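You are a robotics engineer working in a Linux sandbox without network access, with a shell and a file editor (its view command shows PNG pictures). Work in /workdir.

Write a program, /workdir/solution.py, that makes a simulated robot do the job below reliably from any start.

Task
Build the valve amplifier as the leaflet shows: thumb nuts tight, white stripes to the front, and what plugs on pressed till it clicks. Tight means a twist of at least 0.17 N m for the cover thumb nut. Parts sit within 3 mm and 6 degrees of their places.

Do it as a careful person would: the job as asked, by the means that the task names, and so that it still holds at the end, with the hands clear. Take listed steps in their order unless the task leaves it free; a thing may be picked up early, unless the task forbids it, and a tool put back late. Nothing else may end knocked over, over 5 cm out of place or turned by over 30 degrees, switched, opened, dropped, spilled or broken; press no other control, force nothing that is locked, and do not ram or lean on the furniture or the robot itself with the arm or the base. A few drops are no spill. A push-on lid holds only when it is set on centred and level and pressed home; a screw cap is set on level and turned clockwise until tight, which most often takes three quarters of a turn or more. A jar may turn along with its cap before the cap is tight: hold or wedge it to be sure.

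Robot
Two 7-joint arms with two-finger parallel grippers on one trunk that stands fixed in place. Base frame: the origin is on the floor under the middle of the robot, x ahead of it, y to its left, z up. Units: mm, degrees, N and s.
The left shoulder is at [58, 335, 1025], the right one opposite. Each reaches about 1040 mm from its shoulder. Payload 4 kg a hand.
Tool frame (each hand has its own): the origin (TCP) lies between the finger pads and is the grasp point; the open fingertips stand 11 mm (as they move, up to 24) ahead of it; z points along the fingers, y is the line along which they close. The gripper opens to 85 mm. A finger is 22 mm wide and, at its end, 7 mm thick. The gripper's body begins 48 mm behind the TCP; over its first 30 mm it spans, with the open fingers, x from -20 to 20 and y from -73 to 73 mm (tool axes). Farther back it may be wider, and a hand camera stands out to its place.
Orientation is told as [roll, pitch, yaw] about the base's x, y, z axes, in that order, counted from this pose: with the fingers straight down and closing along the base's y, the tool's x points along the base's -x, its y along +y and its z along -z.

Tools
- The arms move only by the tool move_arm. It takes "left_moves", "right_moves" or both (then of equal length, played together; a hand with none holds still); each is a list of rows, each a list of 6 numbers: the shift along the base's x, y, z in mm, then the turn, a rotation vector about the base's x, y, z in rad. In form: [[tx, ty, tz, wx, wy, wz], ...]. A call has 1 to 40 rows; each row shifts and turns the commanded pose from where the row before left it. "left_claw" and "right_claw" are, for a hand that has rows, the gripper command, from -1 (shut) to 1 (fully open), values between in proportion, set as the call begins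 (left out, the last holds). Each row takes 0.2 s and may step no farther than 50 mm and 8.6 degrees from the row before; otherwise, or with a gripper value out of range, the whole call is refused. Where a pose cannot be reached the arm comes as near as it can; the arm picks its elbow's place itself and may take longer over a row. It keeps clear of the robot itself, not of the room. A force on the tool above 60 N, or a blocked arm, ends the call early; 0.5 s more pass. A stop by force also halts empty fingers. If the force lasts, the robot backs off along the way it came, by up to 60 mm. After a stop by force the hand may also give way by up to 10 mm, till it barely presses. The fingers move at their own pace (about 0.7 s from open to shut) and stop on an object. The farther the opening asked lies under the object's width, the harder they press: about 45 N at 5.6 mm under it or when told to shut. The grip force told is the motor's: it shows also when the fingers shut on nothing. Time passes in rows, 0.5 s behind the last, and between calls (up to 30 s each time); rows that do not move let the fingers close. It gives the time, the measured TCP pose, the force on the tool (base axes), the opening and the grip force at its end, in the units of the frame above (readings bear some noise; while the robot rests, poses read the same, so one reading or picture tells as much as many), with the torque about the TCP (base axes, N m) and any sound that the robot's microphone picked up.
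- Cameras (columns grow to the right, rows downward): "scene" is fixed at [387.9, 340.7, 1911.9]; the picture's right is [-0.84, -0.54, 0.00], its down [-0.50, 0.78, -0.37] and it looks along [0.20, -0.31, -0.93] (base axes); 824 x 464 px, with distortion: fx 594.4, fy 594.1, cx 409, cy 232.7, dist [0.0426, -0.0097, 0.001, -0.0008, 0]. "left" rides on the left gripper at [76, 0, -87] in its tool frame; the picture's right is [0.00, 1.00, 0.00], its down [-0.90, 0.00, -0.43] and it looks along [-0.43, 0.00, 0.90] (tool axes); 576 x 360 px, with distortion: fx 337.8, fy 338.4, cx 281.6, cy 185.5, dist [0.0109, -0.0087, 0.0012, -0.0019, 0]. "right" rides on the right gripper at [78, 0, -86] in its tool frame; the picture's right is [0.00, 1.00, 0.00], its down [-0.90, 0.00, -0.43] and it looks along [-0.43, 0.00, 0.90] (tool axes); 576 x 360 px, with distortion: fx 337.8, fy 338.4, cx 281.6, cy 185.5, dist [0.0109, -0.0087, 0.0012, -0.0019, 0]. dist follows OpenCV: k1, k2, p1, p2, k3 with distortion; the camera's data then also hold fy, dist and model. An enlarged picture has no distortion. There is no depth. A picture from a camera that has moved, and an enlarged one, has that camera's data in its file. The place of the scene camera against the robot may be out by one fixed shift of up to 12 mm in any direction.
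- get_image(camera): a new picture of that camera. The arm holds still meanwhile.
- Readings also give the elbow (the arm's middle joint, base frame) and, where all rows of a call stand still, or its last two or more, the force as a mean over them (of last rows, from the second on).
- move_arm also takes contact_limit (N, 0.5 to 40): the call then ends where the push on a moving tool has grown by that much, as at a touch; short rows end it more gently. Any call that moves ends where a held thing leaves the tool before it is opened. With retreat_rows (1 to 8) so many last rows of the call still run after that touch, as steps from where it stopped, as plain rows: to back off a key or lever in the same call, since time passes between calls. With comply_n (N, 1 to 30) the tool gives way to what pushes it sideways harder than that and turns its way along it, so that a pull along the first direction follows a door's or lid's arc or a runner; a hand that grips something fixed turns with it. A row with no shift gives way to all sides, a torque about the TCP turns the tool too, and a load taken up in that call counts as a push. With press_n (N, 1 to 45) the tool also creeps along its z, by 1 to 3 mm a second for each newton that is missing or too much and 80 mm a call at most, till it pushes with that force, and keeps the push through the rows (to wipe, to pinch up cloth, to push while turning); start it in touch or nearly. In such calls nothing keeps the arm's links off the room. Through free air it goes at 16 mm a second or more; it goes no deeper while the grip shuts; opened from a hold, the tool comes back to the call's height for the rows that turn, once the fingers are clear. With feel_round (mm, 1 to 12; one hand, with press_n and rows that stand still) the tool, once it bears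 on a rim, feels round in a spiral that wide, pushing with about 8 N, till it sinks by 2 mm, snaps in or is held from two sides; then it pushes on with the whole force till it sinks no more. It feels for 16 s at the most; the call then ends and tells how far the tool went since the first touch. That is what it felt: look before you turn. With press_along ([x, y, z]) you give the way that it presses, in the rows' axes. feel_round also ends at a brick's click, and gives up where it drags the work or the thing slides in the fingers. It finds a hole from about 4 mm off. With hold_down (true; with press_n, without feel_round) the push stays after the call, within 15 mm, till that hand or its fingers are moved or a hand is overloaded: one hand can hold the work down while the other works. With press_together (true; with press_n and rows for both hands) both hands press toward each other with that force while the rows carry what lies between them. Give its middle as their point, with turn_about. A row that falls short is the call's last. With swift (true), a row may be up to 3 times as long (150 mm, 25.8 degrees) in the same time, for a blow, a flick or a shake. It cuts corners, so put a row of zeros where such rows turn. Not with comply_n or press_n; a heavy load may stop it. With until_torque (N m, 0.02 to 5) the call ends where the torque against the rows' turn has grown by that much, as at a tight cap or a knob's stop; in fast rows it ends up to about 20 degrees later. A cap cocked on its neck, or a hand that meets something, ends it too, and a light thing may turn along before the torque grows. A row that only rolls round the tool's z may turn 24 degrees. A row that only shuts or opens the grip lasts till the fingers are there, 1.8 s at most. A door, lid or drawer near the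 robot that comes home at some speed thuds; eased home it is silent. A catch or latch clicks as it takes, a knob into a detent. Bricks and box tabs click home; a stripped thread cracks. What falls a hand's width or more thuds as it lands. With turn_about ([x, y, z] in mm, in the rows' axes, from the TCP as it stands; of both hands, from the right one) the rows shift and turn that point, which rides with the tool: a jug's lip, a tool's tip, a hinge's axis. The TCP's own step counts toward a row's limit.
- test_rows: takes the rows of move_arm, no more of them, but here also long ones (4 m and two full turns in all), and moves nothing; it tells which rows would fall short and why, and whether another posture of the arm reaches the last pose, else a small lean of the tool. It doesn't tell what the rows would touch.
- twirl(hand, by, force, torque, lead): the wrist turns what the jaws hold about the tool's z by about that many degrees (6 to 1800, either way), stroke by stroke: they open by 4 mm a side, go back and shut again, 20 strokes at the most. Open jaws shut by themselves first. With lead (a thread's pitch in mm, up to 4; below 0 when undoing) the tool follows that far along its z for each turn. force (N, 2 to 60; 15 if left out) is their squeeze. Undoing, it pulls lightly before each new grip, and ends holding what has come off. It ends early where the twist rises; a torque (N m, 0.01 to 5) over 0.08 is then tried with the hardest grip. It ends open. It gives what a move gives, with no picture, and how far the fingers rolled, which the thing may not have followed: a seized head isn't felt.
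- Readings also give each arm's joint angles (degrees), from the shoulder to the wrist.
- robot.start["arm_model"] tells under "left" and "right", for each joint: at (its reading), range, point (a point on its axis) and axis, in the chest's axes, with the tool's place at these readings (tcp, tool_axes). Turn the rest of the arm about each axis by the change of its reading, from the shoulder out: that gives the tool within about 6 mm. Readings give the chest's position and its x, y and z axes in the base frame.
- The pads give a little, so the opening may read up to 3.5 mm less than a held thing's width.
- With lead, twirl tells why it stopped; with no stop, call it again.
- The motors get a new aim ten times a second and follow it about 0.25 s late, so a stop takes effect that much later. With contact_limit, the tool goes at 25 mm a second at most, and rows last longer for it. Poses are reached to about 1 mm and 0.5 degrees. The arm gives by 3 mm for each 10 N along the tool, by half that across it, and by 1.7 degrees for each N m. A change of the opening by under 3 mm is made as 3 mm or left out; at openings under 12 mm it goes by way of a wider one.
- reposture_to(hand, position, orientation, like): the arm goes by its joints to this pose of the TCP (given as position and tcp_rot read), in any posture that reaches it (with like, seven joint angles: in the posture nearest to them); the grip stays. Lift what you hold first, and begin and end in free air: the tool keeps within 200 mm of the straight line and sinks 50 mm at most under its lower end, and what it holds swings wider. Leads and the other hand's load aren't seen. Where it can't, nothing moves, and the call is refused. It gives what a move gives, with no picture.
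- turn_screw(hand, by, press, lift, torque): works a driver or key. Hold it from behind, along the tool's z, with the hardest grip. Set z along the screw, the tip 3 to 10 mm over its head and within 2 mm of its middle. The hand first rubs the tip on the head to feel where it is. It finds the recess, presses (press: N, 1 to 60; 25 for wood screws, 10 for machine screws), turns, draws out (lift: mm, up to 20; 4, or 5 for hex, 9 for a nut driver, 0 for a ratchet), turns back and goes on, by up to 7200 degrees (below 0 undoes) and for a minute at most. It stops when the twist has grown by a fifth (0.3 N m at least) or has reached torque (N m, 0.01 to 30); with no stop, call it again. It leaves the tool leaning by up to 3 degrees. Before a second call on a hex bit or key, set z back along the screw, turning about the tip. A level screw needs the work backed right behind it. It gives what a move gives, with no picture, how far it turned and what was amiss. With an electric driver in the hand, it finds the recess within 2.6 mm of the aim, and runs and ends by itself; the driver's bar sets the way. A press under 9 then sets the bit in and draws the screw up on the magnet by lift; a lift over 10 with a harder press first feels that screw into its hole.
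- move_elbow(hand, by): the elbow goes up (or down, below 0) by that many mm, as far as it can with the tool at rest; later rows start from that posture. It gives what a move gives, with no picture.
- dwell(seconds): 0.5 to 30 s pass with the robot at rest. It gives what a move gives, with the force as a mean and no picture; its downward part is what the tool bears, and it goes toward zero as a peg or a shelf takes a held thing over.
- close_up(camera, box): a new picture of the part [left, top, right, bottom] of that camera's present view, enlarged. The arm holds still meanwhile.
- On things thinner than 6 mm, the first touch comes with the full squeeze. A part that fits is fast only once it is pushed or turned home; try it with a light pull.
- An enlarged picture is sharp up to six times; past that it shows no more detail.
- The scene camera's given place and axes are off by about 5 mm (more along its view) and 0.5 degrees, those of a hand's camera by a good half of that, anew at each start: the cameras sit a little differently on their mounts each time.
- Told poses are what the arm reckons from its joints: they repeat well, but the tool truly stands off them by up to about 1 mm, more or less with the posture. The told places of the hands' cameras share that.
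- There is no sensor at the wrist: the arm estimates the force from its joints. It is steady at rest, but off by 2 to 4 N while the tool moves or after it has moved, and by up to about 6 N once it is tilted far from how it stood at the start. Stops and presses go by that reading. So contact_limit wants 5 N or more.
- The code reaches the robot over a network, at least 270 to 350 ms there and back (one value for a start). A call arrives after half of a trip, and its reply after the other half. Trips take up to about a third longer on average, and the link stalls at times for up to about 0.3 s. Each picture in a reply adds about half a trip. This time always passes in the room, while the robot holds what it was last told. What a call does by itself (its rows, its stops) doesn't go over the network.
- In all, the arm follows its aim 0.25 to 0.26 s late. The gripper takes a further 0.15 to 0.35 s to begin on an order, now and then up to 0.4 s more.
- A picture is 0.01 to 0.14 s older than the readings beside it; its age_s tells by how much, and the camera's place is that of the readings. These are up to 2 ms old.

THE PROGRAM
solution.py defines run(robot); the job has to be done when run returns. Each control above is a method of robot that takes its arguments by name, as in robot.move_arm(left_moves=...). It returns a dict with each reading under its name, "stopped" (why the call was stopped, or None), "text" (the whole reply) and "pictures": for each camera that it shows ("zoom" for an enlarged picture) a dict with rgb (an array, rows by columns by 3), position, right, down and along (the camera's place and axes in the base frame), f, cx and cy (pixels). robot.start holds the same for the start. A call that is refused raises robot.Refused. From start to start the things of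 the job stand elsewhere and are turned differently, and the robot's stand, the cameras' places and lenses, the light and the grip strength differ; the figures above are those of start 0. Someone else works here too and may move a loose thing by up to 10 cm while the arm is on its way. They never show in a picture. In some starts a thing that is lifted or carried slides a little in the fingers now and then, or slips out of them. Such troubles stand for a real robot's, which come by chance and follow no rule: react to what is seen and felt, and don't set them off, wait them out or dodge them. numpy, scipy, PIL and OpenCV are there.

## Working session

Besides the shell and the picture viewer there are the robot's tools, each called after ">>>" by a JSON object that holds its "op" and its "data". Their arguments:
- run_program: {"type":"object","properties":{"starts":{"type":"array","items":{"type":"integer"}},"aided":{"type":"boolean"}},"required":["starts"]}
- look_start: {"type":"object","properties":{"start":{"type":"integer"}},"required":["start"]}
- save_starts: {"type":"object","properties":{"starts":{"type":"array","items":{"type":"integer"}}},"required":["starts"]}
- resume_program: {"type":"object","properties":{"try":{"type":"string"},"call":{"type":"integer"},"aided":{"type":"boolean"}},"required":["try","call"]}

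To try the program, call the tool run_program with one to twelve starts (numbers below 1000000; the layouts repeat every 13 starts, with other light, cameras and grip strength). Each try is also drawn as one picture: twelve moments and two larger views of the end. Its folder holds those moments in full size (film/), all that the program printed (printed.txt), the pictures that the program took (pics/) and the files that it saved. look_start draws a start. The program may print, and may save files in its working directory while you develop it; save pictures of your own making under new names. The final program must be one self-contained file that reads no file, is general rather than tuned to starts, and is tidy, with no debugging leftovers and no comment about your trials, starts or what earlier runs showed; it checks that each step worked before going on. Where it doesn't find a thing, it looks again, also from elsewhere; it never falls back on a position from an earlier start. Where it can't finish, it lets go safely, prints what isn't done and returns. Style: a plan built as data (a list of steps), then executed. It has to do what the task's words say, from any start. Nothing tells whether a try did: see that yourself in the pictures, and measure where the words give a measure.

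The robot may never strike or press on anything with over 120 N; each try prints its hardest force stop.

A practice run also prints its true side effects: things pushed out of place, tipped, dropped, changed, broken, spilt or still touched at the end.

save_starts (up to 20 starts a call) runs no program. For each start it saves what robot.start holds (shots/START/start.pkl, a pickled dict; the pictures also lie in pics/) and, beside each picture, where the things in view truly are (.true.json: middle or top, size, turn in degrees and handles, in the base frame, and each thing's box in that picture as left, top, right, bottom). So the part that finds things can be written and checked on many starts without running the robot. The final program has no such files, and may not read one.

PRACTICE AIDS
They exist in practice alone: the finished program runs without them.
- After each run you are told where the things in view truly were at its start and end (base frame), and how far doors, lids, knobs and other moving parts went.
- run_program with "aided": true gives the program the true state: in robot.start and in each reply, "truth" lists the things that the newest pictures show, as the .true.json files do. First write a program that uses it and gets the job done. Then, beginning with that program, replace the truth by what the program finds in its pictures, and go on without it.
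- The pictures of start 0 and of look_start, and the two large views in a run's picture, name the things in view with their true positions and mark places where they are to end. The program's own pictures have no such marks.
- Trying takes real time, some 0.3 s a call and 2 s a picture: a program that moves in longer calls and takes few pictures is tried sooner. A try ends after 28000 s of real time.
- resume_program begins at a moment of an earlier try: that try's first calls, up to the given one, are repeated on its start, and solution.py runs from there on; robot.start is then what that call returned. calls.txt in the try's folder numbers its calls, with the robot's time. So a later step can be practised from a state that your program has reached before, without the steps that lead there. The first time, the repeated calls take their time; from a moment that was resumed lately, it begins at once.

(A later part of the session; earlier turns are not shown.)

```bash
        over = raised(tool, hand.aim[2, 3] - tool[2, 3])
        hand.move(over)
        if hand.move(tool, step=10, contact_limit=9)["stopped"] and hand.pose[2, 3] > tool[2, 3] + 2.5:
            raise Trouble(f"the fingers met something on the way down to a {thing.kind.name}")
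        view = hand.picture(around(thing.middle, thing.shape.radius + 8))
        others = self.scene.bodies(thing)
        fit = fit_edges([view], thing, belief((1.5, 1.5, 0.7), (1, 1, 2)), others, (2.5, 1.5, 0.8), 1.5)
        log('at grasp', round(fit.support, 2), fit.count, round(sighting(view, thing, others)[1], 1), motion(thing.pose, fit.pose, thing.middle) * [1, 1, 1, 57, 57, 57], 'hand off', apply(inverse(fit.pose @ move.grasp), hand.aim[:3, 3]))  #DEV
        if fit.support < 0.35 or sighting(view, thing, others)[1] < 0.3:
            raise Trouble(f"the {thing.kind.name} is no longer between the fingers")
        thing.pose = fit.pose
        if distance(hand.aim, thing.pose @ move.grasp) > 1.3:
            hand.move(pose(hand.aim[:3, :3], (thing.pose @ move.grasp)[:3, 3]), contact_limit=9)
        hand.grip(0)
        self.load = Load(hand, thing, squared(thing.kind, inverse(thing.pose) @ hand.aim), move.width)
        self.scene.things.remove(thing)
        if not self.load.gripped:
            raise Trouble(f"the fingers did not close on the {thing.kind.name}")
        if hand.move(raised(hand.aim, 22), step=11)["stopped"]:
            raise Trouble(f"the {thing.kind.name} did not come up")

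    def line_up(self, place, goal, height):
        """Looks at the held thing and its place, and moves it to this height over it. Gives the goal and the way moved."""
        load, hand, thing = self.load, self.load.hand, self.load.thing
        thing.pose = hand.aim @ inverse(load.grasp)
        view = hand.picture(np.vstack([around(thing.middle, thing.shape.radius), around(goal[:3, 3], 45)]))
        thing.pose = hand.aim @ inverse(load.grasp)
        if place.holder is self.scene.chassis:
            fit = fit_chassis([view], self.scene, [thing])
            if fit.support < 0.4:
                raise Trouble("the chassis is not where it was")
            goal = self.scene.move_chassis(fit.pose) @ goal
        elif place.holder:
            self.scene.things.append(thing)
            fit = self.scene.fit(place.holder, [view])
            self.scene.things.remove(thing)
            log('holder', round(fit.support, 2), fit.count, fit.pose[:3, 3] - place.holder.pose[:3, 3])  #DEV
            if fit.support > 0.45:
                goal, place.holder.pose = shift(fit.pose[:3, 3] - place.holder.pose[:3, 3]) @ goal, fit.pose
        fit = fit_held(view, thing, self.scene.bodies())
        if not load.gripped or fit.support < 0.3:
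            raise Trouble(f"the {thing.kind.name} is not between the fingers as it was")
        thing.pose, load.grasp = fit.pose, inverse(fit.pose) @ hand.aim
        if thing.kind.striped and thing.upright and not thing.kind.plug and read_stripe(view, thing, self.scene.bodies()):
            load.grasp = inverse(thing.pose) @ hand.aim
        tool = goal @ load.grasp
        way = max(np.linalg.norm(apply(goal, z * Z)[:2] - apply(thing.pose, z * Z)[:2]) for z in (thing.shape.low[2], 20))
        log('line up', thing.pose[:3, 3] - goal[:3, 3], round(angle_between(thing.pose, goal), 1), round(way, 2))  #DEV
        if not self.room(thing, raised(tool, place.home + 1), load.width):
            raise Trouble(f"the {thing.kind.name} sits badly between the fingers")
        level = raised(tool, max(hand.aim[2, 3] - tool[2, 3], height))
        if hand.move(level, raised(tool, height), step=10, contact_limit=9)["stopped"]:
            raise Trouble(f"the {thing.kind.name} met something on its way")
        return goal, way

    def lower(self, place, goal):
        """Lowers the held thing till it touches, and tells whether it went into its place."""
        hand, tool = self.load.hand, goal @ self.load.grasp
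        hand.move(raised(tool, place.home - 4), step=2 + place.entry // 20, contact_limit=7)
        height = hand.pose[2, 3] - tool[2, 3] - place.home
        log('lowered', round(height, 1))  #DEV
        return height < 3.2 or not place.holder

    def put(self, place, goal):
        """Carries the held thing to its place and lets it in there. Gives its pose."""
        load, hand, terrain = self.load, self.load.hand, self.terrain()
        tool = goal @ load.grasp
        hand.travel(raised(tool, max(place.entry + 15, terrain.headroom([tool], load.points)[0])), terrain, load.points)
        for attempt in range(3):
            for look in range(3 if place.holder else 1):
                goal, way = self.line_up(place, goal, place.entry + 4)
                if way < 0.9 and look:
                    break
            if self.lower(place, goal):
                return goal
            if attempt:
                hand.follow([hand.aim] * 3, press_n=9, press_along=[0, 0, -1], feel_round=4)
                hand.ease_off()
                if hand.pose[2, 3] - (goal @ load.grasp)[2, 3] < place.entry - 3:
                    goal = shift(*(hand.pose - goal @ load.grasp)[:2, 3], 0) @ goal
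                    if self.lower(place, goal):
                        return goal
            hand.move(raised(hand.aim, place.entry + 6 - (hand.aim - goal @ load.grasp)[2, 3]))
        raise Trouble(f"the {load.thing.kind.name} did not go into its place")

    def let_go(self, goal):
        """Opens the fingers and draws the hand up. The thing stays at the goal."""
        load, self.load = self.load, None
        hand, thing = load.hand, load.thing
        hand.ease_off()
        opening = opening_for(load.width, max(self.room(thing, hand.aim, load.width), 2))
        hand.grip(opening)
        thing.pose = goal
        self.scene.things.append(thing)
        hand.move(raised(hand.aim, max(25, self.terrain().headroom([hand.aim], gripper_points(opening))[0])), step=25)

    def press(self):
        """Presses the held thing home, and tells whether it clicked."""
        hand = self.load.hand
        for depth, options in ((18, {"contact_limit": 40}), (19, {})):
            if not self.clicked:
                hand.move(raised(hand.aim, -depth), step=2, **options)
                hand.ease_off()
        return self.clicked

    @property
    def clicked(self):
        return any("snap" in sound or "click" in sound for sound in self.link.sounds)

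    def check(self, hand, thing, seat):
        """Whether a thing sits on its seat, stripe to the front."""
        view = hand.picture(around(thing.middle, thing.shape.radius + 30))
        for bearing in (0, 35, -35, None):
            others = self.scene.bodies(thing)
            chassis = fit_chassis([view], self.scene)
            if chassis.support > 0.4:
                self.scene.move_chassis(chassis.pose)
            fit = fit_edges([view], thing, belief(1.5, (1.5, 1.5, 3)), others, (2.5, 1.5, 0.8), 1.5)
            T = find_stripe(view, thing.kind.shape, fit.pose, others) if thing.kind.striped else fit.pose
            if T is not None:
                off = inverse(self.scene.chassis.pose @ seat) @ T
                twisted = abs(wrap(heading(off[:3, 0]), thing.kind.period)) * (thing.kind.period > 15)
                log('check', round(fit.support, 2), off[:3, 3], round(lean(off), 1), round(twisted, 1))  #DEV
                return fit.support > 0.35 and np.linalg.norm(off[:2, 3]) < 3 and lean(off) < 5 and twisted < 4.5
            if bearing is not None:
                front = heading(-self.scene.chassis.pose[:3, 1]) + bearing
                hand, view = self.look_from(apply(thing.pose, 20 * Z), direction(front, 32), 260, 65) or (hand, view)
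        return False

    def recover(self):
        """Sets down what a hand still holds, gets the hands clear, and looks for what got lost."""
        load = self.load
        for hand in self.hands:
            if not hand.parked:
                hand.aim = hand.pose
                hand.ease_off()
        if load:
            hand, thing = load.hand, load.thing
            self.link.call("dwell", seconds=1.5)
            where = hand.pose @ inverse(load.grasp)
            way = load.gripped and self.planner.way_down(hand, thing, load.grasp, load.width)
            thing.shape = thing.kind.shape.plain
            if way:
                self.let_go(self.put(*way))
                return
            if load.gripped:
                hand.move(raised(hand.aim, -150), step=5, contact_limit=7)
            self.load = None
            hand.grip(min(load.width + 16, 85))
            self.hunt(thing.kind, np.r_[where[:2, 3], self.scene.floor(where[None, :3, 3]) + 10])

    def mount(self, kind, seat):
        """Gets a thing of this kind onto its seat."""
        troubles = 0
        for _ in range(14):
            place = Place(self.scene.chassis.pose @ seat, self.scene.chassis, kind.entry, kind.home)
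            try:
                if troubles:
                    self.recover()
                move = self.approach(kind, place)
                self.pick(move)
                self.link.sounds.clear()
                goal = self.put(move.place, self.scene.chassis.pose @ seat @ inverse(place.pose) @ move.goal
                                if move.place is place else move.goal)
                fast = move.place is place and (self.press() if kind.clicks else True)
                self.let_go(raised(goal, move.place.home * (not fast or not kind.clicks)))
                move.thing.mounted = fast
                if fast and self.check(move.hand, move.thing, seat):
                    return
                move.thing.mounted = False
                if move.thing.kind.plug:
                    move.thing.shape = move.thing.kind.shape.plain
            except Trouble as trouble:
                print(f"  {trouble}")
                troubles += 1
        raise Trouble(f"a {kind.name} could not be put on")

    def tighten(self, seat):
        """Turns the thumb nut on this seat clockwise, stroke by stroke, till it is tight."""
        nut = min((thing for thing in self.scene.things if thing.shape is NUT and thing.mounted),
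                  key=lambda thing: distance(thing.pose, self.scene.chassis.pose @ seat))
        hand, hold, first, sweep = self.planner.strokes(nut, self.scene.chassis.pose @ seat)
        log('strokes', hand.name, 180 - round(lean(hold)), first, sweep)  #DEV

        def tool(yaw, height):
            return shift(apply(self.scene.chassis.pose @ seat, height * Z)) @ turn(Z, yaw) @ hold

        self.use(hand)
        self.go(hand, tool(first - sweep / 2, 40), HALF_OPEN)
        fit = fit_chassis([hand.picture(around(nut.middle, 70))], self.scene)
        if fit.support > 0.4:
            self.scene.move_chassis(fit.pose)
        height, turned, count = nut.kind.home, 0, int(np.ceil(sweep / 22))
        hand.move(tool(first - sweep / 2, 40))
        hand.move(tool(first - sweep / 2, height), step=10, contact_limit=9)
        yaw = first - sweep / 2
        while turned < 3400:
            back = [tool(angle, height) for angle in np.linspace(yaw, first, count + 1)[1:]]
            hand.follow([hand.aim] * 3 + back, width=HALF_OPEN, swift=True)
            hand.grip(0)
            if hand.width < 18:
                raise Trouble("the thumb nut is not on its stud")
            start, loose = hand.pose, hand.reading("wrist_torque")[2]
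            turning = [tool(first - angle, max(height - angle / 360, 0)) for angle in np.linspace(0, sweep, count + 1)[1:]]
            stopped = hand.follow(turning, swift=True, until_torque=0.45)["stopped"]
            yaw = first - (heading(start[:3, 1]) - heading(hand.pose[:3, 1]) + 10) % 360 + 10
            turned, height = turned + first - yaw, max(height - (first - yaw) / 360, 0)
            log('stroke', round(turned), round(first - yaw), loose, hand.reading("wrist_torque"), hand.reading("force"), hand.width, stopped)  #DEV
            if stopped:
                for _ in range(3):
                    hand.follow([turn(Z, -4, nut.middle) @ hand.aim] * 3)
                    log('probe', hand.reading("wrist_torque"), hand.width)  #DEV
                    yaw -= 4
                    if hand.reading("wrist_torque")[2] - loose > 0.4:
                        hand.grip(HALF_OPEN)
                        hand.aim = hand.pose
                        hand.move(raised(hand.aim, 40))
                        nut.pose = self.scene.chassis.pose @ seat
                        return
        raise Trouble("a thumb nut did not get tight")

    def finish(self):
        for hand in self.hands:
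            self.park(hand)


@dataclass
class Step:
    name: str
    action: object
    arguments: tuple = ()


def make_plan():
    """The steps of the leaflet, in its order."""
    plan = [Step("find the chassis and the parts", Job.survey)]
    for kind in KINDS.values():
        for number, seat in enumerate(kind.seats, 1):
            plan.append(Step(f"put on {kind.name} {number}", Job.mount, (kind, seat)))
            if kind.shape is NUT:
                plan.append(Step(f"tighten {kind.name} {number}", Job.tighten, (seat,)))
    return plan


def run(robot):
    job, plan = Job(robot), make_plan()
    plan = begin(job, plan)  #DEV
    try:
        while plan:
            plan[0].action(job, *plan[0].arguments)
            print("done:", plan.pop(0).name)
            checkpoint(job, plan)  #DEV
    except Trouble as trouble:
        print(f"stopped, because {trouble}. Not done: {', '.join(step.name for step in plan)}")
    job.finish()
E
python3 - <<'E'
p='/workdir/src/53_find.py'; s=open(p).read()
s=s.replace('''    def floor(self, points):''','''    def move_chassis(self, T):
        """Takes the chassis to be at this pose, with all that is on it. Gives the motion."""
        moved = T @ inverse(self.chassis.pose)
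        for body in [self.chassis, *(thing for thing in self.things if thing.mounted)]:
            body.pose = moved @ body.pose
        return moved

    def floor(self, points):''')
open(p,'w').write(s)
p='/workdir/src/57_plan.py'; s=open(p).read()
s+='''
    def strokes(self, nut, seat):
        """How to turn a nut in long strokes: the hand, its pose on the nut at no yaw, the first yaw, and the sweep."""
        terrain, options = self.scene.terrain(nut), []
        for hand, tilt in itertools.product(self.hands, (0, -8, -15, -22, -30, -38)):
            hold = fingers_at(4 + 11 * abs(np.sin(np.radians(tilt))), -3 * np.sin(np.radians(tilt)), tilt, 24)
            middle = heading(hand.arm.shoulder - seat[:3, 3])
            tools = np.array([shift(seat[:3, 3]) @ turn(Z, middle + yaw) @ hold for yaw in range(-150, 151, 10)])
            free = ~terrain.depth(carried(tools, closing_points(24, HALF_OPEN)), 3).any(1)
            postures, ease = hand.arm.postures([raised(tools[15], 40)])
            ease = ease.ravel() - np.abs(postures.reshape(-1, 7)[:, 6]) / 10
            ends = []
            for way in (range(15, -1, -1), range(15, 31)):
                joints, reached = postures.reshape(-1, 7)[ease.argmax()], 15
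                for index in way:
                    joints, least = hand.arm.follow(joints, [tools[index]])
                    if least < 12 or not free[index]:
                        break
                    reached = index
                ends.append(10 * (reached - 15))
            options.append((ends[1] - ends[0] + tilt, hand, hold, middle + ends[1], ends[1] - ends[0]))
        best = max(options, key=lambda option: option[0])
        if best[4] < 30:
            raise Trouble("a thumb nut is out of reach")
        return best[1:]
'''
s=s.replace("MOVE_COST = 10.0\n","MOVE_COST = 10.0\nHALF_OPEN = 40\n")
open(p,'w').write(s)
p='/workdir/src/60_job.py'; s=open(p).read()
s=s.replace("HALF_OPEN = 40\n","").replace('''def raised(T, height):
    return shift(height * Z) @ T


''','').replace('''def direction(bearing, slant):
    """The unit vector that leans from the upright by the slant, toward this bearing."""
    return (turn(Z, bearing) @ turn(Y, slant))[:3, 2]


''','')
open(p,'w').write(s)
p='/workdir/src/10_geom.py'; s=open(p).read()
s=s.replace('''def turn(axis''','''def raised(T, height):
    return shift(height * Z) @ T


def turn(axis''').replace('''def lean(T)''','''def direction(bearing, slant):
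    """The unit vector that leans from the upright by the slant, toward this bearing."""
    return (turn(Z, bearing) @ turn(Y, slant))[:3, 2]


def lean(T)''')
open(p,'w').write(s)
E
cat > src/90_dev.py <<'E'


# DEV ONLY
import os, pickle, time, traceback
np.set_printoptions(precision=1, suppress=True, linewidth=400)
DEV = dict(job=None, calls=0, views=0, t=0.0, cpu=time.process_time(), file=None, only=None)
def log(*a):
    line = f"[{DEV['calls']} v{DEV['views']} {DEV['t']:.0f}s] " + ' '.join(str(x).replace('\n', '') for x in a)
    if DEV['job'] is None: print(line); return
    if DEV['file'] is None: DEV['file'] = open('log.txt', 'w')
    DEV['file'].write(line + '\n'); DEV['file'].flush()
def note(link, name, arguments, reply):
    DEV['calls'] += 1; DEV['t'] = reply.get('time', DEV['t'])
    if 'truth' in reply: DEV['truth'] = reply['truth']
    heard = [l for l in reply['text'].splitlines() if l.startswith('heard')]
    if reply.get('stopped') or heard or name == 'reposture_to' or 'press_n' in arguments:
        n = 'left' if 'left_moves' in arguments or arguments.get('hand') == 'left' else 'right'
        extra = [l for l in reply['text'].splitlines() if not l.startswith(('left', 'right', 'time', 'chest', 'truth', 'heard', 'stop'))]
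        log('  call', name, {k: v for k, v in arguments.items() if 'moves' not in k and k not in ('like', 'position', 'orientation')}, str(reply.get('stopped'))[:110], heard, reply.get(n + '_force'), reply.get(n + '_width'), str(extra)[:200])
def freeze(job):
    S = job.scene
    tup = lambda t: (t.kind.name, t.pose, t.mounted, t.shape is t.kind.shape)
    return dict(hands=[(h.told_mount, h.mount, h.balance, h.aim, h.parked) for h in job.hands], chassis=S and S.chassis.pose, things=S and [tup(t) for t in S.things],
                load=job.load and (tup(job.load.thing), job.load.grasp, job.load.width))
def keep(hand, view):
    DEV['views'] += 1
    job = DEV['job']
    if job is None: return
    os.makedirs('v', exist_ok=True)
    pickle.dump(dict(call=DEV['calls'], hand=hand.name, jpg=cv2.imencode('.webp', np.clip(view.rgb, 0, 255).astype('u1'), [cv2.IMWRITE_WEBP_QUALITY, 96])[1], told=view.told, pose=view.pose, f=view.f, centre=view.centre,
                     tool=view.hands[0].pose, width=view.width, truth=DEV.get('truth'), **freeze(job)), open(f"v/{DEV['views']}.pkl", 'wb'))
def checkpoint(job, plan):
    log('== done; next:', plan[0].name if plan else None, 'cpu', round(time.process_time() - DEV['cpu']))
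    S = job.scene
    if not os.path.exists('scene.pkl'):
        pickle.dump(({k: v for k, v in S.__dict__.items() if isinstance(v, np.ndarray)}, S.mat.shape.boxes, S.mat.pose, S.table.shape.boxes, S.table.pose), open('scene.pkl', 'wb'))
    pickle.dump(dict(left=len(plan), **freeze(job)), open(f"cp{DEV['calls']}.pkl", 'wb'))
def thaw(folder, state):
    S = Scene.__new__(Scene); arrays, mb, mp, tb, tp = pickle.load(open(folder + '/scene.pkl', 'rb')); S.__dict__.update(arrays)
    S.mat, S.table, S.chassis = Body(Shape(boxes=mb), mp), Body(Shape(boxes=tb), tp), Body(CHASSIS, state['chassis'])
    S.things = [Thing(KINDS[n].shape if read else KINDS[n].shape.plain, T, KINDS[n], m) for n, T, m, read in state['things']]
    return S
def begin(job, plan):
    DEV['job'] = job
    import builtins
    plain = builtins.print
    globals()['print'] = lambda *a: (log('PRINT', *a), plain(*a) if not str(a[0]).startswith('done') else None)
    cfg = eval(open('/workdir/cfg.txt').read())
    if cfg.get('resume') and job.link.robot.start['time'] > 1:
        folder, call = cfg['resume']; state = pickle.load(open(f'{folder}/cp{call}.pkl', 'rb'))
        job.scene = thaw(folder, state); job.planner = Planner(job.scene, job.hands); DEV['calls'] += call
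        for h, x in zip(job.hands, state['hands']): h.told_mount, h.mount, h.balance, h.aim, h.parked = x
        plan = plan[len(plan) - state['left']:]
    if cfg.get('only'): plan = [s for s in plan if s.name.startswith('find') or any(k in s.name for k in cfg['only'])]
    if cfg.get('steps'): plan = plan[:cfg['steps']]
    return plan
E
echo "dict(only=['cover 1','nut 1','fuse','capacitor','power valve 1','knob 1'])" > cfg.txt
cat > final.sh <<'E'
#!/bin/bash
# the final program: without the dev file and the dev lines
cd /workdir; cat $(ls src/*.py | grep -v 90_dev) | grep -v '#DEV$' > solution.py; python3 -m py_compile solution.py && wc -l solution.py
E
chmod +x final.sh; ./build.sh; python3 -m pyflakes solution.py 2>/dev/null | head; export OMP_NUM_THREADS=1; cat > t32.py <<'E'
from t30 import *
st=pickle.load(open('shots/1/start.pkl','rb')); H=[FakeHand(n,st) for n in ('left','right')]
for L in (0,1,3,8,10):
    S=scene(L); P=Planner(S,H); k=KINDS['thumb nut']
    for t,seat in zip([t for t in S.things if t.kind.name=='cover'],KINDS['cover'].seats): t.pose=S.chassis.pose@seat
    for seat in k.seats:
        t=time.time(); h,hold,first,sweep=P.strokes(None,S.chassis.pose@seat); print(L,h.name,tl(hold),round(first),sweep,round(time.time()-t,1))
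E
python3 t32.py
```

```text
2278 solution.py
0 left 8 246 170 1.0
0 right 0 -17 300 0.2
1 left 30 231 140 0.1
1 right 22 -94 140 0.1
3 left 22 235 140 0.1
3 right 30 -91 140 0.1
8 left 0 290 300 0.2
8 left 0 310 300 0.2
10 right 30 -103 120 0.1
10 left 0 288 300 0.2
```

```bash
cd /workdir && wc -l src/*
```

```text
    97 src/10_geom.py
   230 src/20_shape.py
   155 src/30_parts.py
   190 src/40_view.py
   104 src/50_arm.py
    71 src/52_room.py
   356 src/53_find.py
   120 src/54_look.py
   192 src/55_hand.py
   257 src/57_plan.py
   450 src/60_job.py
    56 src/90_dev.py
  2278 total
```

>>> {"op": "run_program", "data": {"starts": [1,4], "aided": true}}

```text
start 1: the program ran to its end; ended at 829 s after 419 calls; force stops 0; side effects: va filter7 is still touched; picture: runs/017_start1/film.png
truly, at the start (base frame, mm): amplifier chassis middle [700.0, -20.0, 816.0], turned -90.0 degrees; transformer cover middle [745.0, -277.0, 785.0], turned -58.0 degrees; transformer cover middle [784.0, -387.0, 785.0], turned -73.0 degrees; rectifier valve middle [735.0, 335.0, 815.0], turned -65.0 degrees; power valve middle [575.0, 265.0, 808.0], turned -120.0 degrees; power valve middle [655.0, 335.0, 808.0], turned -80.0 degrees; power valve middle [655.0, 195.0, 808.0], turned -50.0 degrees; power valve middle [735.0, 265.0, 808.0], turned -105.0 degrees; driver valve middle [575.0, 195.0, 798.0], turned -125.0 degrees; driver valve middle [655.0, 265.0, 798.0], turned -70.0 degrees; filter capacitor middle [735.0, 195.0, 799.0], turned -60.0 degrees; filter capacitor middle [575.0, 335.0, 799.0], turned -115.0 degrees; cover thumb nut middle [690.0, -235.0, 768.0], turned -90.0 degrees; cover thumb nut middle [690.0, -303.0, 768.0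], turned -90.0 degrees; fuse carrier middle [813.0, -491.0, 759.0], turned 154.0 degrees; pointer knob middle [539.0, -320.0, 770.0], turned -92.0 degrees
truly, at the end (base frame, mm): amplifier chassis middle [700.0, -20.0, 816.0], turned -90.0 degrees; transformer cover middle [762.0, 98.0, 835.0], turned -90.0 degrees; transformer cover middle [784.0, -387.0, 785.0], turned -73.0 degrees; rectifier valve middle [735.0, 335.0, 815.0], turned -65.0 degrees; power valve middle [575.0, 265.0, 808.0], turned -120.0 degrees; power valve middle [655.0, 335.0, 808.0], turned -80.0 degrees; power valve middle [655.0, 195.0, 808.0], turned -50.0 degrees; power valve middle [735.0, 265.0, 808.0], turned -105.0 degrees; driver valve middle [575.0, 195.0, 798.0], turned -125.0 degrees; driver valve middle [655.0, 265.0, 798.0], turned -70.0 degrees; filter capacitor middle [402.0, 501.0, 1038.0], turned -55.0 degrees; filter capacitor middle [575.0, 335.0, 799.0], turned -115.0 degrees; cover thumb nut middle [762.0, 98.0, 868.0], turned -97.0 degrees; cover thumb nut middle [690.0, -303.0, 768.0], turned -90.0 degrees; fuse carrier middle [762.0, -20.0, 831.0], turned 107.0 degrees; pointer knob middle [539.0, -320.0, 770.0], turned -92.0 degrees
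  the left hand did not get through: it fell short
  the chassis is not where it was
  the chassis is not where it was
  the chassis is not where it was
  the chassis is not where it was
  the capacitor is not between the fingers as it was
  the capacitor is not between the fingers as it was
  the capacitor is not between the fingers as it was
  the capacitor is not between the fingers as it was
stopped, because a capacitor could not be put on. Not done: put on capacitor 1, put on capacitor 2, put on power valve 1, put on knob 1

start 4: the program crashed; ended at 143 s after 63 calls; force stops 0; side effects: none; picture: runs/017_start4/film.png
truly, at the start (base frame, mm): amplifier chassis middle [700.0, -20.0, 816.0], turned -90.0 degrees; transformer cover middle [802.0, -250.0, 785.0], turned -70.0 degrees; transformer cover middle [810.0, -445.0, 780.0], turned 10.0 degrees; rectifier valve middle [735.0, 335.0, 815.0], turned -65.0 degrees; power valve middle [575.0, 265.0, 808.0], turned -120.0 degrees; power valve middle [655.0, 335.0, 808.0], turned -80.0 degrees; power valve middle [655.0, 195.0, 808.0], turned -50.0 degrees; power valve middle [735.0, 265.0, 808.0], turned -105.0 degrees; driver valve middle [575.0, 195.0, 798.0], turned -125.0 degrees; driver valve middle [655.0, 265.0, 798.0], turned -70.0 degrees; filter capacitor middle [735.0, 195.0, 799.0], turned -60.0 degrees; filter capacitor middle [575.0, 335.0, 799.0], turned -115.0 degrees; cover thumb nut middle [690.0, -235.0, 768.0], turned -90.0 degrees; cover thumb nut middle [690.0, -303.0, 768.0], turned -90.0 degrees; fuse carrier middle [784.0, -332.0, 770.0], turned -14.0 degrees; pointer knob middle [725.0, -210.0, 770.0], turned 8.0 degrees
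truly, at the end (base frame, mm): amplifier chassis middle [700.0, -20.0, 816.0], turned -90.0 degrees; transformer cover middle [762.0, 98.0, 835.0], turned -90.0 degrees; transformer cover middle [810.0, -445.0, 780.0], turned 10.0 degrees; rectifier valve middle [735.0, 335.0, 815.0], turned -65.0 degrees; power valve middle [575.0, 265.0, 808.0], turned -120.0 degrees; power valve middle [655.0, 335.0, 808.0], turned -80.0 degrees; power valve middle [655.0, 195.0, 808.0], turned -50.0 degrees; power valve middle [735.0, 265.0, 808.0], turned -105.0 degrees; driver valve middle [575.0, 195.0, 798.0], turned -125.0 degrees; driver valve middle [655.0, 265.0, 798.0], turned -70.0 degrees; filter capacitor middle [735.0, 195.0, 799.0], turned -60.0 degrees; filter capacitor middle [575.0, 335.0, 799.0], turned -115.0 degrees; cover thumb nut middle [762.0, 98.0, 873.0], turned 122.0 degrees; cover thumb nut middle [690.0, -303.0, 768.0], turned -90.0 degrees; fuse carrier middle [784.0, -334.0, 770.0], turned -90.0 degrees; pointer knob middle [725.0, -210.0, 770.0], turned 8.0 degrees
stopped, because the thumb nut is not on its stud. Not done: tighten thumb nut 1, put on fuse carrier 1, put on capacitor 1, put on capacitor 2, put on power valve 1, put on knob 1
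Traceback (most recent call last):
  File "solution.py", line 2222, in run
    job.finish()
    ~~~~~~~~~~^^
  File "solution.py", line 2191, in finish
    self.park(hand)
    ~~~~~~~~~^^^^^^
  File "solution.py", line 1822, in park
    self.go(hand, tool_pose((400, 500 * hand.side, 1080), 180, -10))
    ~~~~~~~^^^^^^^^^^^^^^^^^^^^^^^^^^^^^^^^^^^^^^^^^^^^^^^^^^^^^^^^^
  File "solution.py", line 1817, in go
    hand.travel(T, self.terrain(), points, width)
    ~~~~~~~~~~~^^^^^^^^^^^^^^^^^^^^^^^^^^^^^^^^^^
  File "solution.py", line 1447, in travel
    raise Trouble(f"the {self.name} hand did not get through: {stopped or 'it fell short'}")
<run_path>.Trouble: the left hand did not get through: stopped in row 2 (left hand): the held thing left the tool; the commanded pose is now the measured one
```

```bash
cd /workdir && cut -c1-250 runs/017_start1/log.txt | head -120
```

```text
[15 v9 21s] fingers left 1.0 [ 3.9 -2.3 -1. ] [1. 1. 1.]
[16 v10 21s] fingers right 0.99 [ 1.6 -1.5 -0.4] [1. 1. 1.]
[16 v10 21s] survey [699.7 -20.6 811.7] -90.1435635670514 []
[16 v10 21s] PRINT done: find the chassis and the parts
[16 v10 21s] == done; next: put on cover 1 cpu 26
[16 v10 21s] plan cover [ 744.5 -277.3  785.7] right 10.1 margin 9.0 w 56 tilts 30 30 to [762.   97.2 811.7] 0 True
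[19 v11 56s] review cover 0 [ 744.5 -277.3  785.7] [0.1 0.5 0.1] 0.73 96 4.9
[19 v11 56s] review thumb nut 0 [ 689.4 -303.1  768.5] [-0.1  0.5  0.2] 0.64 28 4.8
[22 v12 61s] at grasp 0.9 116 4.8 [-0.4 -0.  -0.3  0.3  0.  -0.3] hand off [ 0.1  0.4 -0.2]
[26 v13 68s] chassis 0.9 89 [-0.2  1.   0.1 -0.  -0.  -0. ]
[26 v13 68s] held 0.78 99 [[-0.1 -0.1 -0.1] [-0.1 -0.1 -0.4]] 0.73 82 [[  3.6  -0.1   4.6] [  0.  -10.   -0.4]]
[26 v13 68s] line up [ 0.5 -0.3 75.7] 0.4 0.61
[28 v14 71s] chassis 0.97 72 [ 0.1 -0.5 -0.  -0.  -0.   0. ]
[28 v14 71s] held 0.84 106 [[ 0.  -0.1  0. ] [-0.  -0.  -0.1]] 0.71 79 [[  3.8  -0.1   4.7] [ -0.  -10.2  -0.2]]
[28 v14 71s] line up [ 0.3  0.1 48.4] 0.4 0.43
[30 v14 76s] lowered -1.2
[33 v15 80s] chassis 0.82 224 [ 0.3 -0.2 -0.5 -0.1 -0.  -0. ]
[33 v15 80s] check 0.94 [-0.7 -0.4 -0.9] 0.8 0.3
[33 v15 80s] PRINT done: put on cover 1
[33 v15 80s] == done; next: put on thumb nut 1 cpu 28
[33 v15 80s] plan thumb nut [ 689.4 -235.1  768.6] right 8.1 margin 9.0 w 25 tilts 30 30 to [762.3  97.6 860.1] 0 True
[35 v16 86s] review thumb nut 0 [ 689.4 -235.1  768.6] [0.  0.1 0.1] 0.9 46 4.9
[38 v17 90s] at grasp 0.88 57 5.0 [-0.  -0.3  0.1 -0.   0.   0. ] hand off [0.7 0.5 0.2]
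[42 v18 96s] chassis 1.0 51 [-0.4 -0.3  0.2  0.  -0.   0.1]
[42 v18 96s] held 0.86 55 [[-0.1  0.1 -0.1] [ 0.  -0.   0. ]] 0.82 58 [[-0.6  0.1  0.3] [ 0.   3.7 -0. ]]
[42 v18 96s] line up [ 0.3 -0.1 26.9] 0.4 0.3
[44 v19 98s] chassis 1.0 54 [ 0.2 -0.2  0.2  0.  -0.   0. ]
[44 v19 98s] held 0.79 51 [[-0.   0.  -0.1] [ 0.  -0.   0. ]] 0.78 50 [[ 0.6  0.2  1.6] [-0.  -8.3 -0. ]]
[44 v19 98s] line up [ 0.8 -0.5 15.9] 0.2 0.99
[46 v20 100s] chassis 1.0 53 [-0.1  0.2  0.2  0.  -0.  -0. ]
[46 v20 100s] held 0.86 56 [[ 0.  0. -0.] [ 0. -0.  0.]] 0.77 55 [[  1.1   0.   -0.2] [  0.  -11.6   0. ]]
[46 v20 100s] line up [-0.7  0.1 15.4] 0.3 0.67
[48 v20 105s] lowered -0.5
[51 v21 108s] chassis 0.91 58 [ 0.  -0.  -0.  -0.   0.  -0.1]
[51 v21 108s] check 0.88 [-0.1  0.2  6.9] 0.1 0.0
[51 v21 108s] PRINT done: put on thumb nut 1
[51 v21 108s] == done; next: tighten thumb nut 1 cpu 31
[51 v21 108s] strokes left 30 231.2588825235669 140
[54 v22 117s] chassis 0.84 300 [-0.3 -0.4 -0.3 -0.  -0.   0. ]
[59 v22 130s] stroke 140 140 0.06 [-0.1 -0.3  0.3] [ 0.5 -0.4  0.2] 25.8 None
[62 v22 140s] stroke 280 140 0.12 [-0.3 -0.1  0.2] [ 2.7 -2.  -1.2] 25.8 None
[65 v22 152s] stroke 420 140 0.03 [-0.1 -0.4  0.2] [ 2.2 -1.6  0.9] 25.5 None
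[68 v22 163s] stroke 560 140 0.06 [-0.1 -0.2  0. ] [ 1.1 -1.1 -0.1] 24.1 None
[71 v22 174s] stroke 700 140 -0.06 [-0.1 -0.1  0.3] [ 1.2 -0.5  1.7] 24.1 None
[74 v22 185s] stroke 840 140 0.11 [-0.2 -0.4  0.2] [ 1.8 -2.1 -0.2] 24.1 None
[77 v22 195s] stroke 980 140 0.01 [-0.  -0.3  0.2] [ 1.4 -1.7  0.4] 24.1 None
[80 v22 207s] stroke 1120 140 0.05 [ 0.  -0.1  0.3] [ 3.7 -3.3  0.8] 24.1 None
[83 v22 218s] stroke 1260 140 -0.09 [ 0.  -0.1  0.2] [ 0.3  0.1 -0.3] 24.1 None
[86 v22 229s] stroke 1400 140 0.04 [ 0.  -0.4  0.2] [-0.3 -1.4  0.1] 24.1 None
[89 v22 239s] stroke 1540 140 -0.07 [-0.1 -0.2  0.3] [ 3.2 -2.4  0.2] 24.1 None
[92 v22 251s] stroke 1680 140 -0.08 [-0.2 -0.3  0.2] [-0.1  0.   0.4] 24.1 None
[95 v22 264s]   call move_arm {'swift': True, 'until_torque': 0.45} stopped in row 7 (left hand): the torque grew by the amount asked; the commanded pose is now the measured one [] [-0.3, 0.7, 0.9] 24.1 []
[95 v22 264s] stroke 1819 140 -0.07 [-0.2 -0.3  0.2] [-0.3  0.7  0.9] 24.1 stopped in row 7 (left hand): the torque grew by the amount asked; the commanded pose is now the measured one
[96 v22 265s] probe [-0.3 -0.3  0.3] 24.1
[97 v22 267s] probe [-0.3 -0.3  0.3] 24.1
[98 v22 268s] probe [-0.3 -0.2  0.3] 24.1
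[100 v22 272s] PRINT done: tighten thumb nut 1
[100 v22 272s] == done; next: put on fuse carrier 1 cpu 32
[100 v22 272s] plan fuse carrier [ 811.8 -491.4  759.6] right 29.0 margin 5.0 w 18 tilts 15 0 to [ 600.  -377.   770.7] 90 False
[101 v22 282s] PRINT   the left hand did not get through: it fell short
[101 v22 282s] plan fuse carrier [ 811.8 -491.4  759.6] right 29.0 margin 5.0 w 18 tilts 15 0 to [ 600.  -377.   770.7] 90 False
[104 v23 290s] review fuse carrier 90 [ 811.8 -491.4  759.6] [ 1.   0.4 -0.1] 0.85 69 2.5
[104 v23 290s] plan fuse carrier [ 812.8 -491.   759.5] right 28.8 margin 9.0 w 18 tilts 21 15 to [ 600.  -377.   770.7] 90 False
[106 v24 295s] review fuse carrier 90 [ 812.8 -491.   759.5] [-0.2 -0.1  0.1] 0.8 63 3.4
[109 v25 299s] at grasp 0.77 80 1.5 [-0.  -0.1 -0.2  0.  -0.   0.1] hand off [ 0.9 -0.4  0.5]
[113 v26 305s] held 0.7 73 [[ 0.2  0.6 -0.4] [ 0.1 -0.   0. ]] 0.71 75 [[ 4.2  0.3  1.3] [ 0.2  1.3 -0.1]]
[113 v26 305s] line up [ 0.6 -0.2 15.2] 0.3 0.74
[115 v26 309s] lowered -0.0
[118 v26 313s] plan fuse carrier [ 600.  -374.   770.7] right 12.6 margin 9.0 w 18 tilts 45 45 to [761.3 -21.1 834.1] 0 True
[120 v27 316s] review knob 1 [ 538.4 -320.2  770.9] [-0.3  0.6 -0.1] 0.93 41 2.8
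[120 v27 316s] review fuse stand 0 [ 679.5 -371.3  772.3] [ 1.9  1.4 -0.1] 0.51 26 2.4
[120 v27 316s] review fuse carrier 90 [ 600.  -374.   770.7] [ 5.9 -0.3 -0. ] 0.8 56 3.7
[123 v28 320s] at grasp 0.8 75 2.4 [ 0.2  0.1 -0.3 -0.   0.   0.2] hand off [-0.  -0.   0.2]
[127 v29 328s] chassis 0.67 195 [-0.2  1.2 -0.4 -0.1  0.1 -0.2]
[127 v29 328s] held 0.55 51 [[ 0.  -0.2 -0.1] [-0.1  0.1  0. ]] 0.52 27 [[ 13.    0.2  13.8] [  0.  -11.8   0. ]]
[127 v29 328s] line up [-0.4 -2.2 36.2] 0.2 2.29
[129 v30 331s] chassis 0.72 205 [ 0.2  0.1  0.1  0.   0.1 -0.1]
[129 v30 331s] held 0.55 51 [[ 0.  -0.2 -0.1] [-0.2  0.1  0. ]] 0.51 29 [[ 12.4   0.3  14.3] [ -0.  -14.4  -0. ]]
[129 v30 331s] line up [-0.5 -0.7 24. ] 0.2 0.89
[131 v30 335s]   call move_arm {'contact_limit': 7} stopped in row 8 (right hand): the force on the tool changed by as much as was asked; the commanded pose now l [] [-0.8, -1.1, -4.8] 18.0 []
[131 v30 335s] lowered 8.2
[133 v31 336s] chassis 0.69 196 [ 0.1 -0.  -0.1  0.   0.   0. ]
[133 v31 336s] held 0.61 56 [[-0.1  0.   0.1] [-0.1 -0.6  0. ]] 0.44 21 [[ 12.2   0.3  14.3] [ -0.  -14.4  -0.2]]
[133 v31 336s] line up [ 0.2  0.9 28.7] 0.7 1.06
[135 v32 338s] chassis 0.71 201 [-0.  -0.2 -0.2 -0.   0.  -0. ]
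[135 v32 338s] held 0.54 49 [[-0.  -0.  -0. ] [-0.2 -0.3  0. ]] 0.5 29 [[  9.6   0.6  14.6] [ -0.  -14.7  -0.1]]
[135 v32 338s] line up [-0.1 -0.4 23.8] 0.4 0.49
[137 v32 343s]   call move_arm {'contact_limit': 7} stopped in row 8 (right hand): the force on the tool changed by as much as was asked; the commanded pose now l [] [0.4, 0.3, -6.2] 18.0 []
[137 v32 343s] lowered 7.7
[138 v32 361s]   call move_arm {'press_n': 9, 'press_along': [0, 0, -1], 'feel_round': 4} None [] [-1.6, 2.2, 5.3] 17.7 ['the right tool went since the first touch: [-0.7, -3.4, -2.9]']
[139 v32 362s]   call move_arm {'contact_limit': 7} stopped in row 3 (right hand): the force on the tool changed by as much as was asked; the commanded pose now l [] [-1.8, -0.1, -3.5] 17.7 []
[139 v32 362s] lowered 3.1
[144 v32 371s]   call move_arm {} None ['heard: snap'] [-11.4, -2.9, 21.3] 17.7 []
[151 v33 379s] chassis 0.75 219 [-0.2  0.   0.3 -0.   0.   0. ]
[151 v33 379s] check 0.76 [1.  1.2 1. ] 0.2 0.0
[151 v33 379s] PRINT done: put on fuse carrier 1
[151 v33 379s] == done; next: put on capacitor 1 cpu 44
[151 v33 379s] plan capacitor [735.5 194.2 800.2] left 3.3 margin 9.0 w 30 tilts 20 20 to [761.5  31.7 823. ] 0 True
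[153 v34 385s] review capacitor 0 [735.5 194.2 800.2] [-0.4  0.5  0.1] 0.94 159 4.0
[153 v34 385s] review power valve 0 [655.1 194.8 809.2] [ 1.3  0.4 -0. ] 0.85 39 2.4
[153 v34 385s] stripe 144 10 0.0
[153 v34 385s] plan capacitor [735.  194.7 800.4] left 3.3 margin 9.0 w 30 tilts 20 20 to [761.5  31.7 823. ] 0 True
[156 v35 396s] review capacitor 0 [735.  194.7 800.4] [-0.6 -0.9  0.1] 0.94 101 3.6
[156 v35 396s] review power valve 0 [736.4 264.3 809.2] [-3.3 -3.3 -0. ] 0.67 21 1.7
[156 v35 396s] stripe 0 0 0.0
[159 v36 400s] at grasp 1.0 148 2.9 [ 0.4 -0.2  0.4 -0.1 -0.3 -0. ] hand off [ 0.3 -0.5  0.4]
[163 v37 408s] chassis 0.81 42 [-0.3 -0.4  0.3  0.  -0.  -0.1]
[163 v37 408s] held 0.84 118 [[ 0.   0.2 -0. ] [ 0.2 -0.   0. ]] 0.52 55 [[  0.9   0.1  12.8] [ -0.1 -11.3  -0.2]]
[163 v37 408s] line up [-0.4  0.1 26.4] 0.5 0.48
[165 v38 410s] chassis 0.73 38 [ 0.1 -0.2  0.3  0.  -0.   0.2]
[165 v38 410s] held 0.84 118 [[-0.   0.  -0. ] [ 0.1  0.   0. ]] 0.51 53 [[  1.    0.1  12.8] [ -0.1 -11.3  -0.2]]
[165 v38 410s] line up [ 0.5  0.3 15.2] 0.5 0.59
[167 v38 416s] lowered 0.4
[179 v38 433s] plan capacitor [761.2  31.3 849.7] left 1.3 margin 9.0 w 30 tilts 20 20 to [761.2  31.2 823.7] 0 True
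[181 v39 437s] review capacitor 0 [761.2  31.3 849.7] [-0.8 -0.4 -0. ] 0.92 155 3.8
[181 v39 437s] stripe 165 10 0.0
[181 v39 437s] plan capacitor [760.4  30.9 849.7] left 1.8 margin 9.0 w 30 tilts 20 20 to [761.2  31.2 823.7] 0 True
[183 v40 442s] review capacitor 0 [760.4  30.9 849.7] [0.6 0.3 0.5] 0.81 90 2.3
[183 v40 442s] stripe 0 0 0.0
[186 v41 446s] at grasp 0.89 131 1.9 [ 0.1 -0.1  0.1 -0.1 -0.2 -0. ] hand off [-0.  -0.4  0.1]
```

```bash
cd /workdir && cut -c1-250 runs/017_start4/log.txt | tail -32
```

```text
[28 v14 72s] line up [ 0.5  0.3 47.9] 0.4 0.69
[30 v14 78s] lowered -1.2
[33 v15 81s] chassis 0.84 222 [ 0.3 -0.3 -0.6 -0.1  0.   0. ]
[33 v15 81s] check 0.98 [ 0.  -0.2 -0.9] 0.4 0.2
[33 v15 81s] PRINT done: put on cover 1
[33 v15 81s] == done; next: put on thumb nut 1 cpu 66
[33 v15 81s] plan thumb nut [ 688.9 -234.9  768.5] right 7.9 margin 9.0 w 25 tilts 30 30 to [761.5  98.2 859.8] 0 True
[35 v16 86s] review thumb nut 0 [ 688.9 -234.9  768.5] [ 0.2 -0.4  0.1] 0.88 45 4.9
[35 v16 86s] review knob 0 [ 724.1 -210.8  771. ] [-6.2 -7.2  0. ] 0.25 14 -1.5
[35 v16 86s] searched []
[38 v17 90s] at grasp 0.86 56 4.9 [-0.  -0.1 -0.   0.   0.   0. ] hand off [ 0.3 -0.2  0.6]
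[42 v18 96s] chassis 1.0 54 [ 0.1 -0.6  0.3  0.  -0.   0.2]
[42 v18 96s] held 0.72 46 [[-0.6 -0.  -0. ] [ 0.  -0.2  0. ]] 0.68 44 [[ 0.2  0.  -2.1] [-0.  -7.5 -0. ]]
[42 v18 96s] line up [ 1.   0.3 27.6] 0.2 1.08
[44 v19 99s] chassis 1.0 56 [ 0.  -0.1  0.3  0.  -0.   0. ]
[44 v19 99s] held 0.7 45 [[-0.1 -0.  -0. ] [ 0.  -0.   0. ]] 0.61 43 [[  1.1  -0.   -1.2] [ -0.  -11.2  -0.1]]
[44 v19 99s] line up [ 0.3  0.1 15.2] 0.3 0.33
[46 v19 102s]   call move_arm {'contact_limit': 7} stopped in row 6 (right hand): the force on the tool changed by as much as was asked; the commanded pose now l [] [2.8, -2.6, 1.5] 24.0 []
[46 v19 102s] lowered 0.4
[49 v20 105s] chassis 0.91 58 [-0.5  0.4 -0.  -0.   0.  -0.2]
[49 v20 105s] check 0.91 [-0.1  0.1  6.9] 0.1 0.0
[49 v20 105s] PRINT done: put on thumb nut 1
[49 v20 105s] == done; next: tighten thumb nut 1 cpu 69
[49 v20 105s] strokes left 30 231.27137529473617 140
[52 v21 116s] chassis 0.85 306 [ 0.3 -0.5  0.2 -0.  -0.1  0. ]
[57 v21 129s]   call move_arm {'swift': True, 'until_torque': 0.45} stopped in row 7 (left hand): the torque grew by the amount asked; the commanded pose is now the measured one [] [-1.5, 2.2, -3.3] 24.0 []
[57 v21 129s] stroke 140 140 0.01 [-0.7 -0.3  0.2] [-1.5  2.2 -3.3] 24.0 stopped in row 7 (left hand): the torque grew by the amount asked; the commanded pose is now the measured one
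[58 v21 131s] probe [-0.6 -0.4  0.1] 24.0
[59 v21 132s] probe [-0.7  0.  -0. ] 24.0
[60 v21 133s] probe [-0.7  0.  -0. ] 24.0
[62 v21 141s] PRINT stopped, because the thumb nut is not on its stud. Not done: tighten thumb nut 1, put on fuse carrier 1, put on capacitor 1, put on capacitor 2, put on power valve 1, put on knob 1
[63 v21 143s]   call move_arm {} stopped in row 2 (left hand): the held thing left the tool; the commanded pose is now the measured one [] [1.5, -1.1, 0.6] 0.0 []
```

```bash
cd /workdir && cut -c1-220 runs/017_start1/log.txt | sed -n 121,200p | grep -v "review\|stripe\|held" | head -50; sed -n 160,182p runs/017_start1/calls.txt | cut -c1-150; sed -n 55,64p runs/017_start4/calls.txt; ls runs/017_start4 runs/017_start4/film
```

```text
[190 v42 451s] chassis 0.76 41 [ 0.3 -0.1  0.3  0.  -0.  -0. ]
[190 v42 451s] line up [-0.   0.2 26.8] 0.4 0.3
[192 v43 454s] chassis 0.76 40 [-0.2  0.1  0.1  0.  -0.   0.1]
[192 v43 454s] line up [ 0.  -0.  15.7] 0.1 0.03
[194 v43 458s] lowered 0.0
[206 v43 476s] plan capacitor [761.3  31.3 850.3] left 1.3 margin 9.0 w 30 tilts 20 20 to [761.3  31.3 824.3] 0 True
[208 v44 480s] plan capacitor [758.1  31.3 851.4] left 2.8 margin 9.0 w 30 tilts 19 20 to [761.3  31.3 824.3] 0 True
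[213 v46 489s] at grasp 0.94 138 2.2 [ 0.  -0.1  0.  -0.1 -0.4 -0. ] hand off [-0.   0.  -0.1]
[217 v47 495s] chassis 0.7 37 [ 0.1 -0.2 -0.  -0.  -0.   0. ]
[217 v47 495s] line up [ 1.1  0.1 25.8] 1.1 1.35
[219 v48 498s] chassis 0.79 42 [ 0.5 -0.6 -0.2 -0.   0.   0.1]
[219 v48 498s] line up [-0.2  0.1 16.7] 0.2 0.21
[221 v48 502s] lowered 0.2
[233 v48 520s] plan capacitor [761.7  30.7 850. ] left 2.0 margin 9.0 w 30 tilts 20 20 to [761.7  30.7 824. ] 0 True
[235 v49 525s] plan capacitor [758.6  31.2 851.1] left 2.7 margin 9.0 w 30 tilts 19 20 to [761.7  30.7 824. ] 0 True
[240 v51 534s] at grasp 0.94 139 2.1 [ 0.3 -0.1 -0.1 -0.1 -0.5 -0. ] hand off [ 0.5 -0.3  0.2]
[244 v52 539s] chassis 0.68 37 [-0.2  0.6  0.2  0.  -0.  -0.1]
[244 v52 539s] line up [ 0.5 -0.6 27.1] 0.6 0.87
[246 v53 542s] chassis 0.77 39 [ 0.1 -0.9 -0.2 -0.   0.   0.1]
[246 v53 542s] line up [-0.2  1.3 16. ] 0.2 1.37
[248 v54 544s] chassis 0.81 41 [ 0.1  0.1 -0.2 -0.   0.   0. ]
[248 v54 544s] line up [-0.1 -0.7 16.1] 0.2 0.78
[250 v54 548s] lowered 0.7
[262 v54 566s] plan capacitor [761.7  30.7 849.7] left 2.0 margin 9.0 w 30 tilts 20 20 to [761.7  30.6 823.7] 0 True
[264 v55 570s] plan capacitor [759.   31.1 850.8] left 2.9 margin 9.0 w 30 tilts 19 20 to [761.7  30.6 823.7] 0 True
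[269 v57 580s] at grasp 0.91 134 2.3 [ 0.4  0.1  0.   0.  -0.4 -0. ] hand off [0.1 1.  1.1]
[274 v58 586s] chassis 0.73 39 [-0.   1.   0.3  0.  -0.  -0.2]
[274 v58 586s] line up [ 0.5 -0.7 26.6] 0.6 0.97
[276 v59 589s] chassis 0.72 35 [-0.2 -0.3  0.2  0.  -0.   0. ]
[276 v59 589s] line up [ 0.2 -0.9 16.9] 0.1 0.93
[278 v60 591s] chassis 0.75 39 [ 0.2 -1.1 -0.3 -0.   0.   0.2]
[278 v60 591s] line up [-0.1  1.2 16.1] 0.2 1.23
[280 v60 596s] lowered 0.4
[292 v60 614s] plan capacitor [761.7  30.3 849.9] left 2.0 margin 9.0 w 30 tilts 20 20 to [761.8  30.2 823.9] 0 True
[294 v61 619s] plan capacitor [759.2  31.2 850.5] left 3.3 margin 9.0 w 30 tilts 29 30 to [761.7  30.2 823.9] 0 True
[299 v63 629s] at grasp 0.98 115 3.7 [ 0.2 -0.   0.1  0.  -0.1 -0.3] hand off [-0.4  0.9  0.6]
[303 v64 635s] chassis 0.7 42 [-0.2  1.3 -0.2  0.   0.  -0. ]
[303 v64 635s] line up [-0.4 -1.3 26.8] 0.5 1.48
[305 v65 637s] chassis 0.72 36 [-0.3  0.1 -0.   0.   0.   0. ]
[305 v65 637s] line up [ 0.8 -0.7 16.5] 0.6 1.17
[307 v66 639s] chassis 0.77 38 [-0.   0.3 -0.1  0.   0.  -0.1]
[307 v66 639s] line up [-0.2  0.1 16.3] 0.1 0.31
[309 v66 644s] lowered 0.5
[321 v66 662s] plan capacitor [761.5  31.9 849.7] left 1.9 margin 9.0 w 30 tilts 18 17 to [761.9  31.9 822.8] 0 True
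[323 v67 666s] plan capacitor [761.6  31.1 848.9] left 2.6 margin 9.0 w 30 tilts 18 17 to [761.9  31.9 822.8] 0 True
[328 v69 676s] at grasp 0.83 106 2.1 [ 0.1 -0.2  0.2 -0.2 -0.1  0.2] hand off [-0.2  1.1  0.9]
[333 v70 683s] chassis 0.64 14 [ 0.9 -0.6 -0.  -0.  -0.  -0.1]
160 402.8 s move_arm
161 404.8 s move_arm
162 407.8 s move_arm
163 408.3 s close_up
164 410.1 s move_arm
165 410.5 s close_up
166 412.9 s move_arm
167 415.6 s move_arm
168 418.2 s move_arm
169 419.4 s move_arm
170 420.4 s move_arm
171 421.5 s move_arm
172 424.4 s move_arm
173 425.5 s move_arm
174 426.6 s move_arm
175 427.7 s move_arm
176 428.8 s move_arm
177 429.8 s move_arm
178 431.7 s move_arm
179 433.0 s move_arm
180 437.2 s move_arm
181 437.6 s close_up
182 441.9 s move_arm
55 123.0 s move_arm
56 124.7 s move_arm
57 129.2 s move_arm
58 130.6 s move_arm
59 132.1 s move_arm
60 133.1 s move_arm
61 139.4 s move_arm
62 141.3 s move_arm
63 142.8 s move_arm
runs/017_start4:
calls.txt
cp16.pkl
cp33.pkl
cp49.pkl
film
film.png
log.txt
pics
printed.txt
scene.pkl
solution.py
v

runs/017_start4/film:
00_0s.png
01_9s.png
02_55s.png
03_63s.png
04_78s.png
05_86s.png
06_99s.png
07_104s.png
08_118s.png
09_125s.png
10_139s.png
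11_143s.png
```

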